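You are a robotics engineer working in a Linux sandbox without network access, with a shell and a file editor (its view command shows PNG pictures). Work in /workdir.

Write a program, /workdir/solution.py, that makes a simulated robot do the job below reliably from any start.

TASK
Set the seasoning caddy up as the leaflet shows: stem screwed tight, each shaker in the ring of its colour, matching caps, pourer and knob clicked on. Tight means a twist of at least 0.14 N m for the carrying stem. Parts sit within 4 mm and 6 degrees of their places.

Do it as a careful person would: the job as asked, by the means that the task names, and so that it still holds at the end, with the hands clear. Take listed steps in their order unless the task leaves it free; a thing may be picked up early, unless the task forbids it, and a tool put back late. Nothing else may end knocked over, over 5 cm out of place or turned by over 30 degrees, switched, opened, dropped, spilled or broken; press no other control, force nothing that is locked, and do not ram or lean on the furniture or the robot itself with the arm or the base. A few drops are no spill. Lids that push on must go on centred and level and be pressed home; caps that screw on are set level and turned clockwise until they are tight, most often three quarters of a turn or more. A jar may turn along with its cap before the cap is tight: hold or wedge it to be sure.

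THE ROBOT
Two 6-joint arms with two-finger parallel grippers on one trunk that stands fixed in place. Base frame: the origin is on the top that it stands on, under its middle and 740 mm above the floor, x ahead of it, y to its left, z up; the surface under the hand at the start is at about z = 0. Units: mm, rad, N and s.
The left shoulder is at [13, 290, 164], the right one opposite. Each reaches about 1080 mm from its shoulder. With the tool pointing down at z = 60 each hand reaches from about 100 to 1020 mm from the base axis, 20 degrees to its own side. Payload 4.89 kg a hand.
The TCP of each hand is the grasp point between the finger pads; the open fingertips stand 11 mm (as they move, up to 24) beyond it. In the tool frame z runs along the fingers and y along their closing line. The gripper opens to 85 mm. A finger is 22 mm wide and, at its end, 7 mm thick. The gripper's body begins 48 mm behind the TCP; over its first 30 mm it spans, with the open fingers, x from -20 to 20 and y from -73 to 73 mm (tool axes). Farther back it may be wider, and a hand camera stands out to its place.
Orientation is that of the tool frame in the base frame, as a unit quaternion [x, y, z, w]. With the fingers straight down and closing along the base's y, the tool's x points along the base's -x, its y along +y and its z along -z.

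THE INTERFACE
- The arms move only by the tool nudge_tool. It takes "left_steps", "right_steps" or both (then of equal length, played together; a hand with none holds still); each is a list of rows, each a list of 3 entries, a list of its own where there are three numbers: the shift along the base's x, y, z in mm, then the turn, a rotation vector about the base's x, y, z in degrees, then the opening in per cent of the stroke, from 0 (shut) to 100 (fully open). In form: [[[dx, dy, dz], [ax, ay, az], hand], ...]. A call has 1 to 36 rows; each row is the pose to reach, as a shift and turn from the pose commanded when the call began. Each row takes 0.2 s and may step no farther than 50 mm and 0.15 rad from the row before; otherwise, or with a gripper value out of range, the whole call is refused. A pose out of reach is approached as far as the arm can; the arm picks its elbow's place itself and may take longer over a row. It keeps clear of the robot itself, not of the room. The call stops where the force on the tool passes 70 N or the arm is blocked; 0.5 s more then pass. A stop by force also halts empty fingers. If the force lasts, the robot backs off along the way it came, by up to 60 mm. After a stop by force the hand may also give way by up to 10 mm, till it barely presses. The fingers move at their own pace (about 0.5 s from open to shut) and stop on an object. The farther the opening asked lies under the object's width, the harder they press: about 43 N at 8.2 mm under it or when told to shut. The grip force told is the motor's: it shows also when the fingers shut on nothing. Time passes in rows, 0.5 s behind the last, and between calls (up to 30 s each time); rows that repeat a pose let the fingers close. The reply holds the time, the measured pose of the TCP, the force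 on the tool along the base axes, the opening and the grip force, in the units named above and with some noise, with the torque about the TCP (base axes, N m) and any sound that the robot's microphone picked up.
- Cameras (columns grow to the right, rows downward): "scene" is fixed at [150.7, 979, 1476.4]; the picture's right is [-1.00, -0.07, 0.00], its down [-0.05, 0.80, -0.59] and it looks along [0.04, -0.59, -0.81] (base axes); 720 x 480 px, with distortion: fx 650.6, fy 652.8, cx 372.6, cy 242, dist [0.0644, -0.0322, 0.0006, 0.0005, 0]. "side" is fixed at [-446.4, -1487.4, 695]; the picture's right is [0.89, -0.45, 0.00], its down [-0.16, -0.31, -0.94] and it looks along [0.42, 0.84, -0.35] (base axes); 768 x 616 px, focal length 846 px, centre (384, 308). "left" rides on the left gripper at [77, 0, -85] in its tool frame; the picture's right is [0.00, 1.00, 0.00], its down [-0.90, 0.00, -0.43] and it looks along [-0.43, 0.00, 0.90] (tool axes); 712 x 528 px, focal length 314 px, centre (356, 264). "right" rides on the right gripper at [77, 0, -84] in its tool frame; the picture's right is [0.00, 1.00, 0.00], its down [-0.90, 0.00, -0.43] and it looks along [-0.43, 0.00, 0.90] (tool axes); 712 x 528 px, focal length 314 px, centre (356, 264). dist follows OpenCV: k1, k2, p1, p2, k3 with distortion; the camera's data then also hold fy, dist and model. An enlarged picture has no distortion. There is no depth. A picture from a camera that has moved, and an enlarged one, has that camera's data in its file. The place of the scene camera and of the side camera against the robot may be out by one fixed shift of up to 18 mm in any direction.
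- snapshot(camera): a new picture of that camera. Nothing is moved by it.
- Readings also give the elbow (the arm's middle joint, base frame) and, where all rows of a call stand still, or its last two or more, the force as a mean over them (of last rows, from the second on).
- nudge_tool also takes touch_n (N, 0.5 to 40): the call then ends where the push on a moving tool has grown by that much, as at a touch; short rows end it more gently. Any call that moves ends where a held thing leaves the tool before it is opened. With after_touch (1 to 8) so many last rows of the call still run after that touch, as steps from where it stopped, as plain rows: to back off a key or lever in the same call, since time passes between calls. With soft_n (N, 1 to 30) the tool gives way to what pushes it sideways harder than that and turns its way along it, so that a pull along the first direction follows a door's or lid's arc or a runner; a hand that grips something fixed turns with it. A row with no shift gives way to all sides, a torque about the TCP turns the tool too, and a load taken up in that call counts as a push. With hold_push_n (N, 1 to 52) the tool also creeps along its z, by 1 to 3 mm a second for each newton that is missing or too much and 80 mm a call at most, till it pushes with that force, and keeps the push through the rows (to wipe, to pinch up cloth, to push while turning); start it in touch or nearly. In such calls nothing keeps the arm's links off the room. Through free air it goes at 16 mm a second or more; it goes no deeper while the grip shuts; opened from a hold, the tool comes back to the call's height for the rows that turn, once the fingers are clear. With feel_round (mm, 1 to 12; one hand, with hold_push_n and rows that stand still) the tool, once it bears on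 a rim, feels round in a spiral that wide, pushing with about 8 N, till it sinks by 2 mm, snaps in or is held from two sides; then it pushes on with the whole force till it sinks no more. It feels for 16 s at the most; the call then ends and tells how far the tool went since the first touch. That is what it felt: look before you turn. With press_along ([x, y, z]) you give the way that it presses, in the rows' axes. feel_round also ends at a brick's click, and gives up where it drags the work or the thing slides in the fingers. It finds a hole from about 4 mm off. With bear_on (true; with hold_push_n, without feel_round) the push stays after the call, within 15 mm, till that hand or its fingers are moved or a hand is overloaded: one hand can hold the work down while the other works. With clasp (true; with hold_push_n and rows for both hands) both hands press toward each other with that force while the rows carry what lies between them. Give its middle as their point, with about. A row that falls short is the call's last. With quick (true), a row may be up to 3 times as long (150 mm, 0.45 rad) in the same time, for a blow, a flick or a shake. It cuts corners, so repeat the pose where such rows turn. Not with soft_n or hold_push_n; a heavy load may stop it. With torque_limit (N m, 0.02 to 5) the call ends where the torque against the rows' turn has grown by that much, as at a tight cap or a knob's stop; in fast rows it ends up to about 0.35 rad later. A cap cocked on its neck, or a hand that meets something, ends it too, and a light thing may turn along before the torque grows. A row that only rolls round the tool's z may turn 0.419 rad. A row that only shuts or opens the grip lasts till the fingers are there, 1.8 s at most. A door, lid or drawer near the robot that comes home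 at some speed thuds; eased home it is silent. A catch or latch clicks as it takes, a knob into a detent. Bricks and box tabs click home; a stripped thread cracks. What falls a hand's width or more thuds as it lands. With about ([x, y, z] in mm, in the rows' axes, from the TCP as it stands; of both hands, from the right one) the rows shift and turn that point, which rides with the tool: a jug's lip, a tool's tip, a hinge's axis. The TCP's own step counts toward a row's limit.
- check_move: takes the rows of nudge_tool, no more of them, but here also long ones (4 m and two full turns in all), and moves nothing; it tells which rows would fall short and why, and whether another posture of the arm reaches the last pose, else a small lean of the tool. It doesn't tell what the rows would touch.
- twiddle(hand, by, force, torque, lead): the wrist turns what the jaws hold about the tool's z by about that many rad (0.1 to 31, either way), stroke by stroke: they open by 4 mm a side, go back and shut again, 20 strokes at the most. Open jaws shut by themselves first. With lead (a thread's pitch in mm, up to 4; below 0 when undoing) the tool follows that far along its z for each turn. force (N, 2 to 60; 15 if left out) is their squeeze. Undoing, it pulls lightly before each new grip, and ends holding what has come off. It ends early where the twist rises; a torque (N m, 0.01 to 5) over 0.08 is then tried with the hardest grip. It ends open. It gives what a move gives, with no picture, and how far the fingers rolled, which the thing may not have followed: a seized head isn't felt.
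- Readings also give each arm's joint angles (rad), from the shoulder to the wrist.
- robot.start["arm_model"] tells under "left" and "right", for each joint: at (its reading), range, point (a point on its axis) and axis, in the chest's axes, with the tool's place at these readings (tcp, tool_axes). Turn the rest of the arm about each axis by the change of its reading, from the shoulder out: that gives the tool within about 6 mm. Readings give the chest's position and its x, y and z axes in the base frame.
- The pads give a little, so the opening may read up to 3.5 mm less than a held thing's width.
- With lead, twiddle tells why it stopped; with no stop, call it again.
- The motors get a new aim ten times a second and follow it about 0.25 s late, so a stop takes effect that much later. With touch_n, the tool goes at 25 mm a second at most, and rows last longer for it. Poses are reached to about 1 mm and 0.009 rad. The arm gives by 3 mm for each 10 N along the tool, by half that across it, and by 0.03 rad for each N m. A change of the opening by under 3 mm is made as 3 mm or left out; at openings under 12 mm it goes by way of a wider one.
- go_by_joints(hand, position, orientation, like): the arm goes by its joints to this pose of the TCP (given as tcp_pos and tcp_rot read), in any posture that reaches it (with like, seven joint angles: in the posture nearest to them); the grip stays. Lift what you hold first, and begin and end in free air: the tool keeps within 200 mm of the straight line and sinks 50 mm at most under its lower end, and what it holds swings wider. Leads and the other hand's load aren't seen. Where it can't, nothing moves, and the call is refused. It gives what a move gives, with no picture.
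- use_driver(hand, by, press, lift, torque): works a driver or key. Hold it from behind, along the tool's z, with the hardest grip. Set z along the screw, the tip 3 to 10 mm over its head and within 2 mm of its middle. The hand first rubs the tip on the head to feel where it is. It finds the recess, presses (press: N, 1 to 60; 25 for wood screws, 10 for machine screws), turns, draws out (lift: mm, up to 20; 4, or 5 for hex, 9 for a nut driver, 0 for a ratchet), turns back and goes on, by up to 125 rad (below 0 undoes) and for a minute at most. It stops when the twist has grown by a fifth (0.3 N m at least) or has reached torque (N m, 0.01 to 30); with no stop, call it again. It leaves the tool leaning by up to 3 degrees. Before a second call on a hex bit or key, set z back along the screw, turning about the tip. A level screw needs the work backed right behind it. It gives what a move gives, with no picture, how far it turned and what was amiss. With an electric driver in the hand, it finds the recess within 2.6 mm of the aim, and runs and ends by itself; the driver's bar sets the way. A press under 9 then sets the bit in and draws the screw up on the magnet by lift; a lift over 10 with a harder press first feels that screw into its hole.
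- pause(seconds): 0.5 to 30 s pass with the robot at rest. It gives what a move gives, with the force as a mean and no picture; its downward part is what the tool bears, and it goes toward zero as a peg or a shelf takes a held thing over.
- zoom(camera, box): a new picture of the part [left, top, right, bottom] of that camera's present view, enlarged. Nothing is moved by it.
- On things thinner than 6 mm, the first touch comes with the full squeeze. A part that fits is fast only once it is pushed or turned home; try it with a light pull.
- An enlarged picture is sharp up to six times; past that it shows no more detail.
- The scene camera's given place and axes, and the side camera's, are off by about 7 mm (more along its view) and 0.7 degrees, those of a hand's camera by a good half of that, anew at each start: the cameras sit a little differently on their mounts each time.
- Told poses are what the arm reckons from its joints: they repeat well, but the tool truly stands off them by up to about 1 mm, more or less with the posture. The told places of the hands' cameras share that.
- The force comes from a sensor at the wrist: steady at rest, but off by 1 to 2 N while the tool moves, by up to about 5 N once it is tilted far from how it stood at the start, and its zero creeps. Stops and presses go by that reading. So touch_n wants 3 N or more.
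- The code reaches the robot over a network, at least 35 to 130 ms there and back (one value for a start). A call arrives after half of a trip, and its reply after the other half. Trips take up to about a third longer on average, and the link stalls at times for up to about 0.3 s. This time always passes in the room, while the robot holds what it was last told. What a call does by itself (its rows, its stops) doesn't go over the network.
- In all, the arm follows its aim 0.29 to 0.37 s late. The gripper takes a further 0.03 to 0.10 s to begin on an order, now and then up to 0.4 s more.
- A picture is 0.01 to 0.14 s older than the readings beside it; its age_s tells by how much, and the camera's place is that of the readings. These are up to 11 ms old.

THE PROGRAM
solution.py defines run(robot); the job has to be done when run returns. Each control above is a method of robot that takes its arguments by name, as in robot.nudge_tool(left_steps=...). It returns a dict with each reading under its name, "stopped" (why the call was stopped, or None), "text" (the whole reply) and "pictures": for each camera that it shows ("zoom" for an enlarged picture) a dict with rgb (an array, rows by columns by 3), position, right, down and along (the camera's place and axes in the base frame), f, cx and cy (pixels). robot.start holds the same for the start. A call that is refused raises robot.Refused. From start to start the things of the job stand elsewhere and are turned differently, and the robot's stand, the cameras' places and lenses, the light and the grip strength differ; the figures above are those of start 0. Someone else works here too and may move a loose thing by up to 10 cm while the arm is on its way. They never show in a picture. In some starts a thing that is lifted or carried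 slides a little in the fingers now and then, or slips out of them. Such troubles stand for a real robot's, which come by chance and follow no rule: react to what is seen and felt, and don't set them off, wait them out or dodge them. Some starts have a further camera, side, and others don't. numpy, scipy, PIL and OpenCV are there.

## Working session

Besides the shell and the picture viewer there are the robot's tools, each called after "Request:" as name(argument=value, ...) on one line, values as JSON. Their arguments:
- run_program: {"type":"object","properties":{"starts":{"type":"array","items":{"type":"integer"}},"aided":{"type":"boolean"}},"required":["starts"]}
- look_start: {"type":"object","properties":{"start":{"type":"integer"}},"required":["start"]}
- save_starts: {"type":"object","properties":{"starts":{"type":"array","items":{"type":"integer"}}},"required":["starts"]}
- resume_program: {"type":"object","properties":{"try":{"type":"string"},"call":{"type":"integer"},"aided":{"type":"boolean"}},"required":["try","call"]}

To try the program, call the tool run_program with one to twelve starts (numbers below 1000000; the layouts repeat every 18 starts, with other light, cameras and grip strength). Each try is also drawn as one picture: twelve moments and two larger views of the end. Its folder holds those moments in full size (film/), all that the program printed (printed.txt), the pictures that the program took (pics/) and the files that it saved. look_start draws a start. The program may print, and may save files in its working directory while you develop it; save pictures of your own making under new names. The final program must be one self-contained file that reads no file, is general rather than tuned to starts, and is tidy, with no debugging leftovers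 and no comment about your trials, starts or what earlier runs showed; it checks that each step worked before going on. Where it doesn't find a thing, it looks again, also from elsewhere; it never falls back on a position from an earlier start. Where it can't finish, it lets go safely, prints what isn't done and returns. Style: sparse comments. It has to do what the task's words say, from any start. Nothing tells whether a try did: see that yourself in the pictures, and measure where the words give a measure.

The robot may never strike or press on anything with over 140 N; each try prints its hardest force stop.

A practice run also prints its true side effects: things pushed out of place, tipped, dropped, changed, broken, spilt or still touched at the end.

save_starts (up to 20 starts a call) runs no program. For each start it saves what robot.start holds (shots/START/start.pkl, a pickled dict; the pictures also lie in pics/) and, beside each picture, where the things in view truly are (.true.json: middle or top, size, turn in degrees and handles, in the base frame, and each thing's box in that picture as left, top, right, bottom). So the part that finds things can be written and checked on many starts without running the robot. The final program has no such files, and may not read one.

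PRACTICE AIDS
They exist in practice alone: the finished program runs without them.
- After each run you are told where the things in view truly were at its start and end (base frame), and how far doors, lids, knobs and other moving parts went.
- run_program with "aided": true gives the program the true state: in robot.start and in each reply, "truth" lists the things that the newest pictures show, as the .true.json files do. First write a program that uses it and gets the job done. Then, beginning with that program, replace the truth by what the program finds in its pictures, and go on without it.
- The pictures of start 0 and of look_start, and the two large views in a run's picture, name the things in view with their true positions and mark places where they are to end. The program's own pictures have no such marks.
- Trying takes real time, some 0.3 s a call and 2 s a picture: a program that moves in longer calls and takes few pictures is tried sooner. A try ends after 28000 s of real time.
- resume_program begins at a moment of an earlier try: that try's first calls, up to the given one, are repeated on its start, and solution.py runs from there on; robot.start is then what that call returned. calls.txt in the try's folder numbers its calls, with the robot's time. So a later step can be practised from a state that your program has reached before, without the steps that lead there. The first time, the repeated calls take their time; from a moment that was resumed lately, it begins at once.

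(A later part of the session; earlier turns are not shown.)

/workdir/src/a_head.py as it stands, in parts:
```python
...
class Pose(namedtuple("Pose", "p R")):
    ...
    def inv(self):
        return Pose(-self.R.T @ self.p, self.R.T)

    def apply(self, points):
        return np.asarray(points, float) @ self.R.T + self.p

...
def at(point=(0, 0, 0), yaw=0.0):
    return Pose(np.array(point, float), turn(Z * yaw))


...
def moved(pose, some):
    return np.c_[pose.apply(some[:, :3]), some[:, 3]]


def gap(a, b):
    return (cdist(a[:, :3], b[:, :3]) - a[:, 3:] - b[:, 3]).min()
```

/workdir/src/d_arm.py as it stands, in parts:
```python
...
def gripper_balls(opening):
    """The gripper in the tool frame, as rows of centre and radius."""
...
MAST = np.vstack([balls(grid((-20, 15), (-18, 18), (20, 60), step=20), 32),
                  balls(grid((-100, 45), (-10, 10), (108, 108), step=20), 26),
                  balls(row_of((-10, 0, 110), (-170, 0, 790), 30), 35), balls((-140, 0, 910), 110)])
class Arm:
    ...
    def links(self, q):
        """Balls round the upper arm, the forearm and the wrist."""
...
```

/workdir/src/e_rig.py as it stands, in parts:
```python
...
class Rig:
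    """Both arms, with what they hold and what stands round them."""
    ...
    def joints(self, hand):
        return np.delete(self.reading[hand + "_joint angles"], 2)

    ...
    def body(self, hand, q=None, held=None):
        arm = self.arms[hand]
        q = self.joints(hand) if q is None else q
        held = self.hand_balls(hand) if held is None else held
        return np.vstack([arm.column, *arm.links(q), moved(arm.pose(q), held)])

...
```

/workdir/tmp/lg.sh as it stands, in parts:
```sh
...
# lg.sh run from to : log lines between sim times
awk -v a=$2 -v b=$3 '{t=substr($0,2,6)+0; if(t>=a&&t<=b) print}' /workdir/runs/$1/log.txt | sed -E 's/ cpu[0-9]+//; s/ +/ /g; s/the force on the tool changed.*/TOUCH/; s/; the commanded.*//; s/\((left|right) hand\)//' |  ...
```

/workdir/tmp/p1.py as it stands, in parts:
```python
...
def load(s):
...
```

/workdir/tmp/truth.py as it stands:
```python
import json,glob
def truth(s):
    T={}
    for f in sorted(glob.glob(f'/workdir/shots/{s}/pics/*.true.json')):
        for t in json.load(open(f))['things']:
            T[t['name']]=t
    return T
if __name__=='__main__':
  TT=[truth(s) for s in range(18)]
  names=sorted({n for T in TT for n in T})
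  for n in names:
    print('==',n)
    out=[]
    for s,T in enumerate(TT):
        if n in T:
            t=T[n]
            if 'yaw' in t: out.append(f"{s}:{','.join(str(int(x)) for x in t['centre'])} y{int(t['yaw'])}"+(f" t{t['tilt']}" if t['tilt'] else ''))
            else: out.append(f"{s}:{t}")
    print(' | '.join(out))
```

```bash
cd /workdir && ls runs/012_start1/fits/*.pkl | awk -F/ '{print $4}' | grep -E "^03(7|8|9)|state_3[789]" | tr '\n' ' '; cat > tmp/g1.py <<'E'
exec(open('/workdir/tmp/env.py').read())
class R: start=pickle.load(open('/workdir/runs/012_start1/fits/start.pkl','rb'))
rig=Rig(R)
for n,pos in ((378,[109.4,-252.4,33.8]),(389,[111,-252.5,34.5])):
    D=pickle.load(open(f'/workdir/runs/012_start1/fits/{n:04d}.pkl','rb')); T=Pose(np.array(pos),D['tool'][1]); arm=rig.arms['right']
    rig.reading=D['state']['reading']
    for P in (T,T@at((0,0,10))):
        q=arm.joints(P); up,fo,wr=arm.links(q); end=moved(P,gripper_balls(68.0))
        print(q, 'end-col %.1f end-up %.1f end-fore %.1f wr-col %.1f wr-up %.1f fore-col %.1f mast %.1f other %.1f'%(gap(end,arm.column),gap(end,up),gap(end,fo),gap(wr,arm.column),gap(wr,up),gap(fo,arm.column),gap(np.vstack([end,up,fo,wr]),MAST),gap(np.vstack([end,up,fo,wr]),rig.body('left'))), P.p, P.R[:,0],P.axis)
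        for nm,A,B in (('end-col',end,arm.column),('end-up',end,up),('wr-up',wr,up)):
            d=cdist(A[:,:3],B[:,:3])-A[:,3:]-B[:,3]; i,j=np.unravel_index(d.argmin(),d.shape); print('   ',nm,P.inv().apply(A[i,:3]),A[i,3],j,B[j])
E
python3 tmp/g1.py
```

```text
0376.pkl 0378.pkl 0385.pkl 0387.pkl 0389.pkl 0398.pkl state_373.pkl state_383.pkl state_394.pkl [ 0.73 -0.52  2.77  2.06  1.74 -0.83] end-col 40.4 end-up 30.7 end-fore 78.9 wr-col 33.1 wr-up 20.5 fore-col 31.7 mast 142.6 other 375.5 [ 109.4 -252.4   33.8] [ 0.   -0.97  0.25] [-0.02 -0.25 -0.97]
    end-col [ 81.   0. -99.] 22.0 5 [  60. -420.  157.   63.]
    end-up [ 81.   0. -99.] 22.0 0 [  20.13 -375.16  163.8    63.  ]
    wr-up [  82.4    89.96 -242.  ] 43.0 6 [ -63.21 -344.89  237.6    63.  ]
[ 0.72 -0.49  2.79  2.12  1.75 -0.84] end-col 38.3 end-up 30.1 end-fore 78.7 wr-col 23.9 wr-up 11.5 fore-col 22.5 mast 143.9 other 375.8 [ 109.18 -254.9    24.12] [ 0.   -0.97  0.25] [-0.02 -0.25 -0.97]
    end-col [ 81.   0. -99.] 22.0 4 [  60. -420.  129.   63.]
    end-up [ 81.   0. -99.] 22.0 0 [  20.54 -374.8   163.8    63.  ]
    wr-up [  81.59   90.7  -242.  ] 43.0 6 [ -61.01 -342.46  238.71   63.  ]
[ 0.69 -0.52  2.76  2.04  1.72 -0.6 ] end-col 36.3 end-up 17.1 end-fore 84.8 wr-col 35.2 wr-up 22.7 fore-col 33.9 mast 151.3 other 379.2 [ 111.  -252.5   34.5] [-0.26 -0.93  0.25] [-0.06 -0.24 -0.97]
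    end-col [ 81.   0. -99.] 22.0 5 [  60. -420.  157.   63.]
    end-up [ 81.   0. -99.] 22.0 0 [  21.97 -373.59  163.8    63.  ]
    wr-up [ 100.58   69.05 -242.  ] 43.0 6 [ -60.35 -340.21  237.41   63.  ]
[ 0.68 -0.5   2.79  2.09  1.72 -0.61] end-col 34.2 end-up 16.3 end-fore 84.5 wr-col 26.0 wr-up 13.7 fore-col 24.7 mast 152.3 other 379.5 [ 110.45 -254.92   24.81] [-0.26 -0.93  0.25] [-0.06 -0.24 -0.97]
    end-col [ 81.   0. -99.] 22.0 4 [  60. -420.  129.   63.]
    end-up [ 81.   0. -99.] 22.0 0 [  22.34 -373.29  163.8    63.  ]
    wr-up [ 100.03   69.85 -242.  ] 43.0 6 [ -58.22 -338.05  238.48   63.  ]
```

```bash
cd /workdir && cat >> tmp/g1.py <<'E'
print(R.start['arm_model']['right']['range'])
E
python3 tmp/g1.py | tail -1; grep -rh "check_move" tmp/*.py bak/* 2>/dev/null | head -3; ls runs; grep -rh -i "fall short\|falls short" runs/*/printed.txt runs/*/log.txt 2>/dev/null | cut -c1-300 | head
```

```text
[[-2.96706, 2.96706], [-1.65806, 1.95477], [0.0, 0.0], [0.03491, 2.86234], [-1.15192, 4.76475], [-2.96706, 2.96706], [-3.05433, 3.05433]]
002_start0
003_start0
003_start12
003_start4
003_start8
004_start17
004_start5
005_start3
006_start18
006_start19
006_start20
006_start21
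006_start22
006_start23
006_start24
006_start25
006_start26
007_start0
008_start0
009_start0
010_start27
010_start28
010_start29
010_start30
010_start31
010_start32
010_start33
010_start34
010_start35
011_start0
012_start1
012_start13
012_start6
{'stopped': None, 'text': "right hand would fall short: row 1 (row 1: the arm would meet the robot's body; short by 198.0 mm and 0.0 rad; no clear posture reaches the last pose from here; it does with the tool turned by [-0.157, -0.209, 0.0] rad about the base axes)", 'right hand would fall short': 
{'stopped': None, 'text': 'right hand would fall short: row 2 (row 2: the arm would meet the other arm; short by 57.0 mm and 0.0 rad; no clear posture reaches the last pose from here; it does with the tool turned by [0.524, 0.052, 0.0] rad about the base axes)', 'right hand would fall short': 'row 2
{'stopped': None, 'text': "right hand would fall short: row 1 (row 1: the arm would meet the robot's body; short by 193.0 mm and 0.0 rad; no clear posture reaches the last pose from here; it does with the tool turned by [-0.524, 0.07, 0.0] rad about the base axes)", 'right hand would fall short': "r
{'stopped': None, 'text': 'right hand would fall short: row 2 (row 2: the arm would meet the other arm; short by 59.0 mm and 0.0 rad; no clear posture reaches the last pose from here; it does with the tool turned by [0.524, -0.07, 0.0] rad about the base axes)', 'right hand would fall short': 'row 2
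```

```bash
cd /workdir && for s in 1 6 13; do echo == $s; grep -h "scoop" runs/012_start$s/log.txt | sed -E 's/ cpu[0-9]+//; s/ +/ /g' | cut -c1-150 | grep -v "^\[ *[0-9][0-9]\.[0-9] " | grep -E "grasp|aim|insert|~" | head -9; done; grep -h -E "(aim|insert|grasp) pourer" runs/012_start*/log.txt | sed -E 's/ cpu[0-9]+//; s/ +/ /g' | cut -c1-150 | head -14
```

```text
== 1
[1618.3 #839] grasp scoop left w12 op36 tilt10 lean15
[1624.3 #842] ~ scoop q0.66 d[ 0.1 -0.5 -1.3] 4.5deg
[1626.3 #844] ~ scoop q0.67 d[-0.5 0.2 -2.5] 1.7deg
[1643.0 #852] ~ scoop q0.66 d[-0.3 -1.7 5.6] 6.7deg
[1643.0 #852] ~ scoop q0.66 d[-0. 0. 0.] 0.0deg
[1643.0 #852] aim scoop goal [ 225.3 -195.3 50.8] seat [ 0. 0. -0.5] in_hand [49.4 0.1 61.9] ax[ 37 0 -93]
[1643.0 #853] ~ scoop q0.64 d[ 0.1 0.1 -0.1] 0.1deg
[1643.0 #854] ~ scoop q0.67 d[ 0. 0. -0.2] 0.4deg
[1643.0 #855] ~ scoop q0.66 d[ 0. 0. -0.] 0.1deg
== 6
[1607.3 #844] grasp scoop left w32 op56 tilt15 lean15
[1613.4 #847] ~ scoop q0.66 d[ 0.7 0.7 -0.1] 0.6deg
[1615.5 #849] ~ scoop q0.69 d[ 0.1 -0.2 0.4] 0.5deg
[1634.7 #858] ~ scoop q0.45 d[3.4 2. 2.1] 1.1deg
[1634.7 #858] ~ scoop q0.49 d[ 0.2 0.7 -1. ] 4.0deg
[1634.7 #858] aim scoop goal [317.4 -81.7 56.5] seat [ 0. 0. -0.1] in_hand [ 4.2 -1.6 45.6] ax[-32 4 -95]
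[1637.0 #860] ~ scoop q0.57 d[-0.4 0.7 0.6] 1.4deg
[1637.0 #860] aim scoop goal [318.1 -82. 55.8] seat [ 0.1 -0.1 -0.4] in_hand [ 4.9 -1.9 45.1] ax[-33 6 -94]
[1643.9 #864] insert scoop short 0.9 side [-0.4 -0.6]
== 13
[ 249.3 #82] ~ scoop q0.54 d[-0.1 4.2 0.8] 3.1deg
[ 486.0 #219] ~ scoop q0.61 d[-1.2 -3.9 1.8] 0.6deg
[1550.1 #829] grasp scoop left w12 op36 tilt15 lean15
[1555.9 #832] ~ scoop q0.60 d[ 1.4 0.2 -1.3] 1.1deg
[1557.8 #834] ~ scoop q0.68 d[ 0.3 0.8 -2.4] 2.5deg
[1573.5 #842] ~ scoop q0.67 d[-0.5 0.1 2.3] 3.1deg
[1573.5 #842] ~ scoop q0.68 d[-0.1 -0. 0.3] 0.3deg
[1573.5 #842] aim scoop goal [ 269.1 -120.3 56.1] seat [-0. -0. 0.1] in_hand [51.8 -0.1 63.7] ax[ 32 0 -95]
[1575.7 #844] ~ scoop q0.66 d[ 0. -0.5 -0.2] 0.2deg
[1390.2 #717] grasp pourer right w12.6 op36.6 tilt16 lean105
[1440.1 #745] aim pourer goal [ 297.2 -194.3 148.8] seat [ 0.1 0.1 -0.5] in_hand [ 0. -0.3 43.3] ax[ 0 2 -100]
[1442.3 #747] aim pourer goal [ 297.4 -193.3 150.2] seat [ 0.2 -0.2 -0.4] in_hand [-0.3 -0.2 44.6] ax[ -3 2 -100]
[1451.4 #752] insert pourer short -4.2 side [ 0.3 -1.2]
[1322.2 #700] grasp pourer right w12.6 op36.6 tilt0 lean90
[1328.4 #703] grasp pourer right w12.6 op36.6 tilt15 lean105
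[1369.7 #729] aim pourer goal [ 342.5 -110.9 152.8] seat [-0.3 0.1 -0.2] in_hand [-0.9 0.4 47.1] ax[ -3 -3 -100]
[1371.6 #731] aim pourer goal [ 343.2 -110.9 152.9] seat [-0.1 0.1 -0.1] in_hand [-0.8 0.8 47.1] ax[ -5 -4 -100]
[1380.6 #736] insert pourer short -1.6 side [-0.7 -0.4]
[1398.2 #726] grasp pourer right w12.6 op36.6 tilt27 lean60
[1443.2 #754] aim pourer goal [395.7 -14.1 151.9] seat [ 0.4 -0.5 -0.1] in_hand [ 5.9 -0.2 46.3] ax[-30 1 -96]
[1445.4 #756] aim pourer goal [396.9 -15.9 150.8] seat [ 0.7 -0.6 -0.6] in_hand [ 6.4 -0.2 45.4] ax[-27 1 -96]
[1454.1 #761] insert pourer short 0.7 side [ 0.7 -0.5]
```

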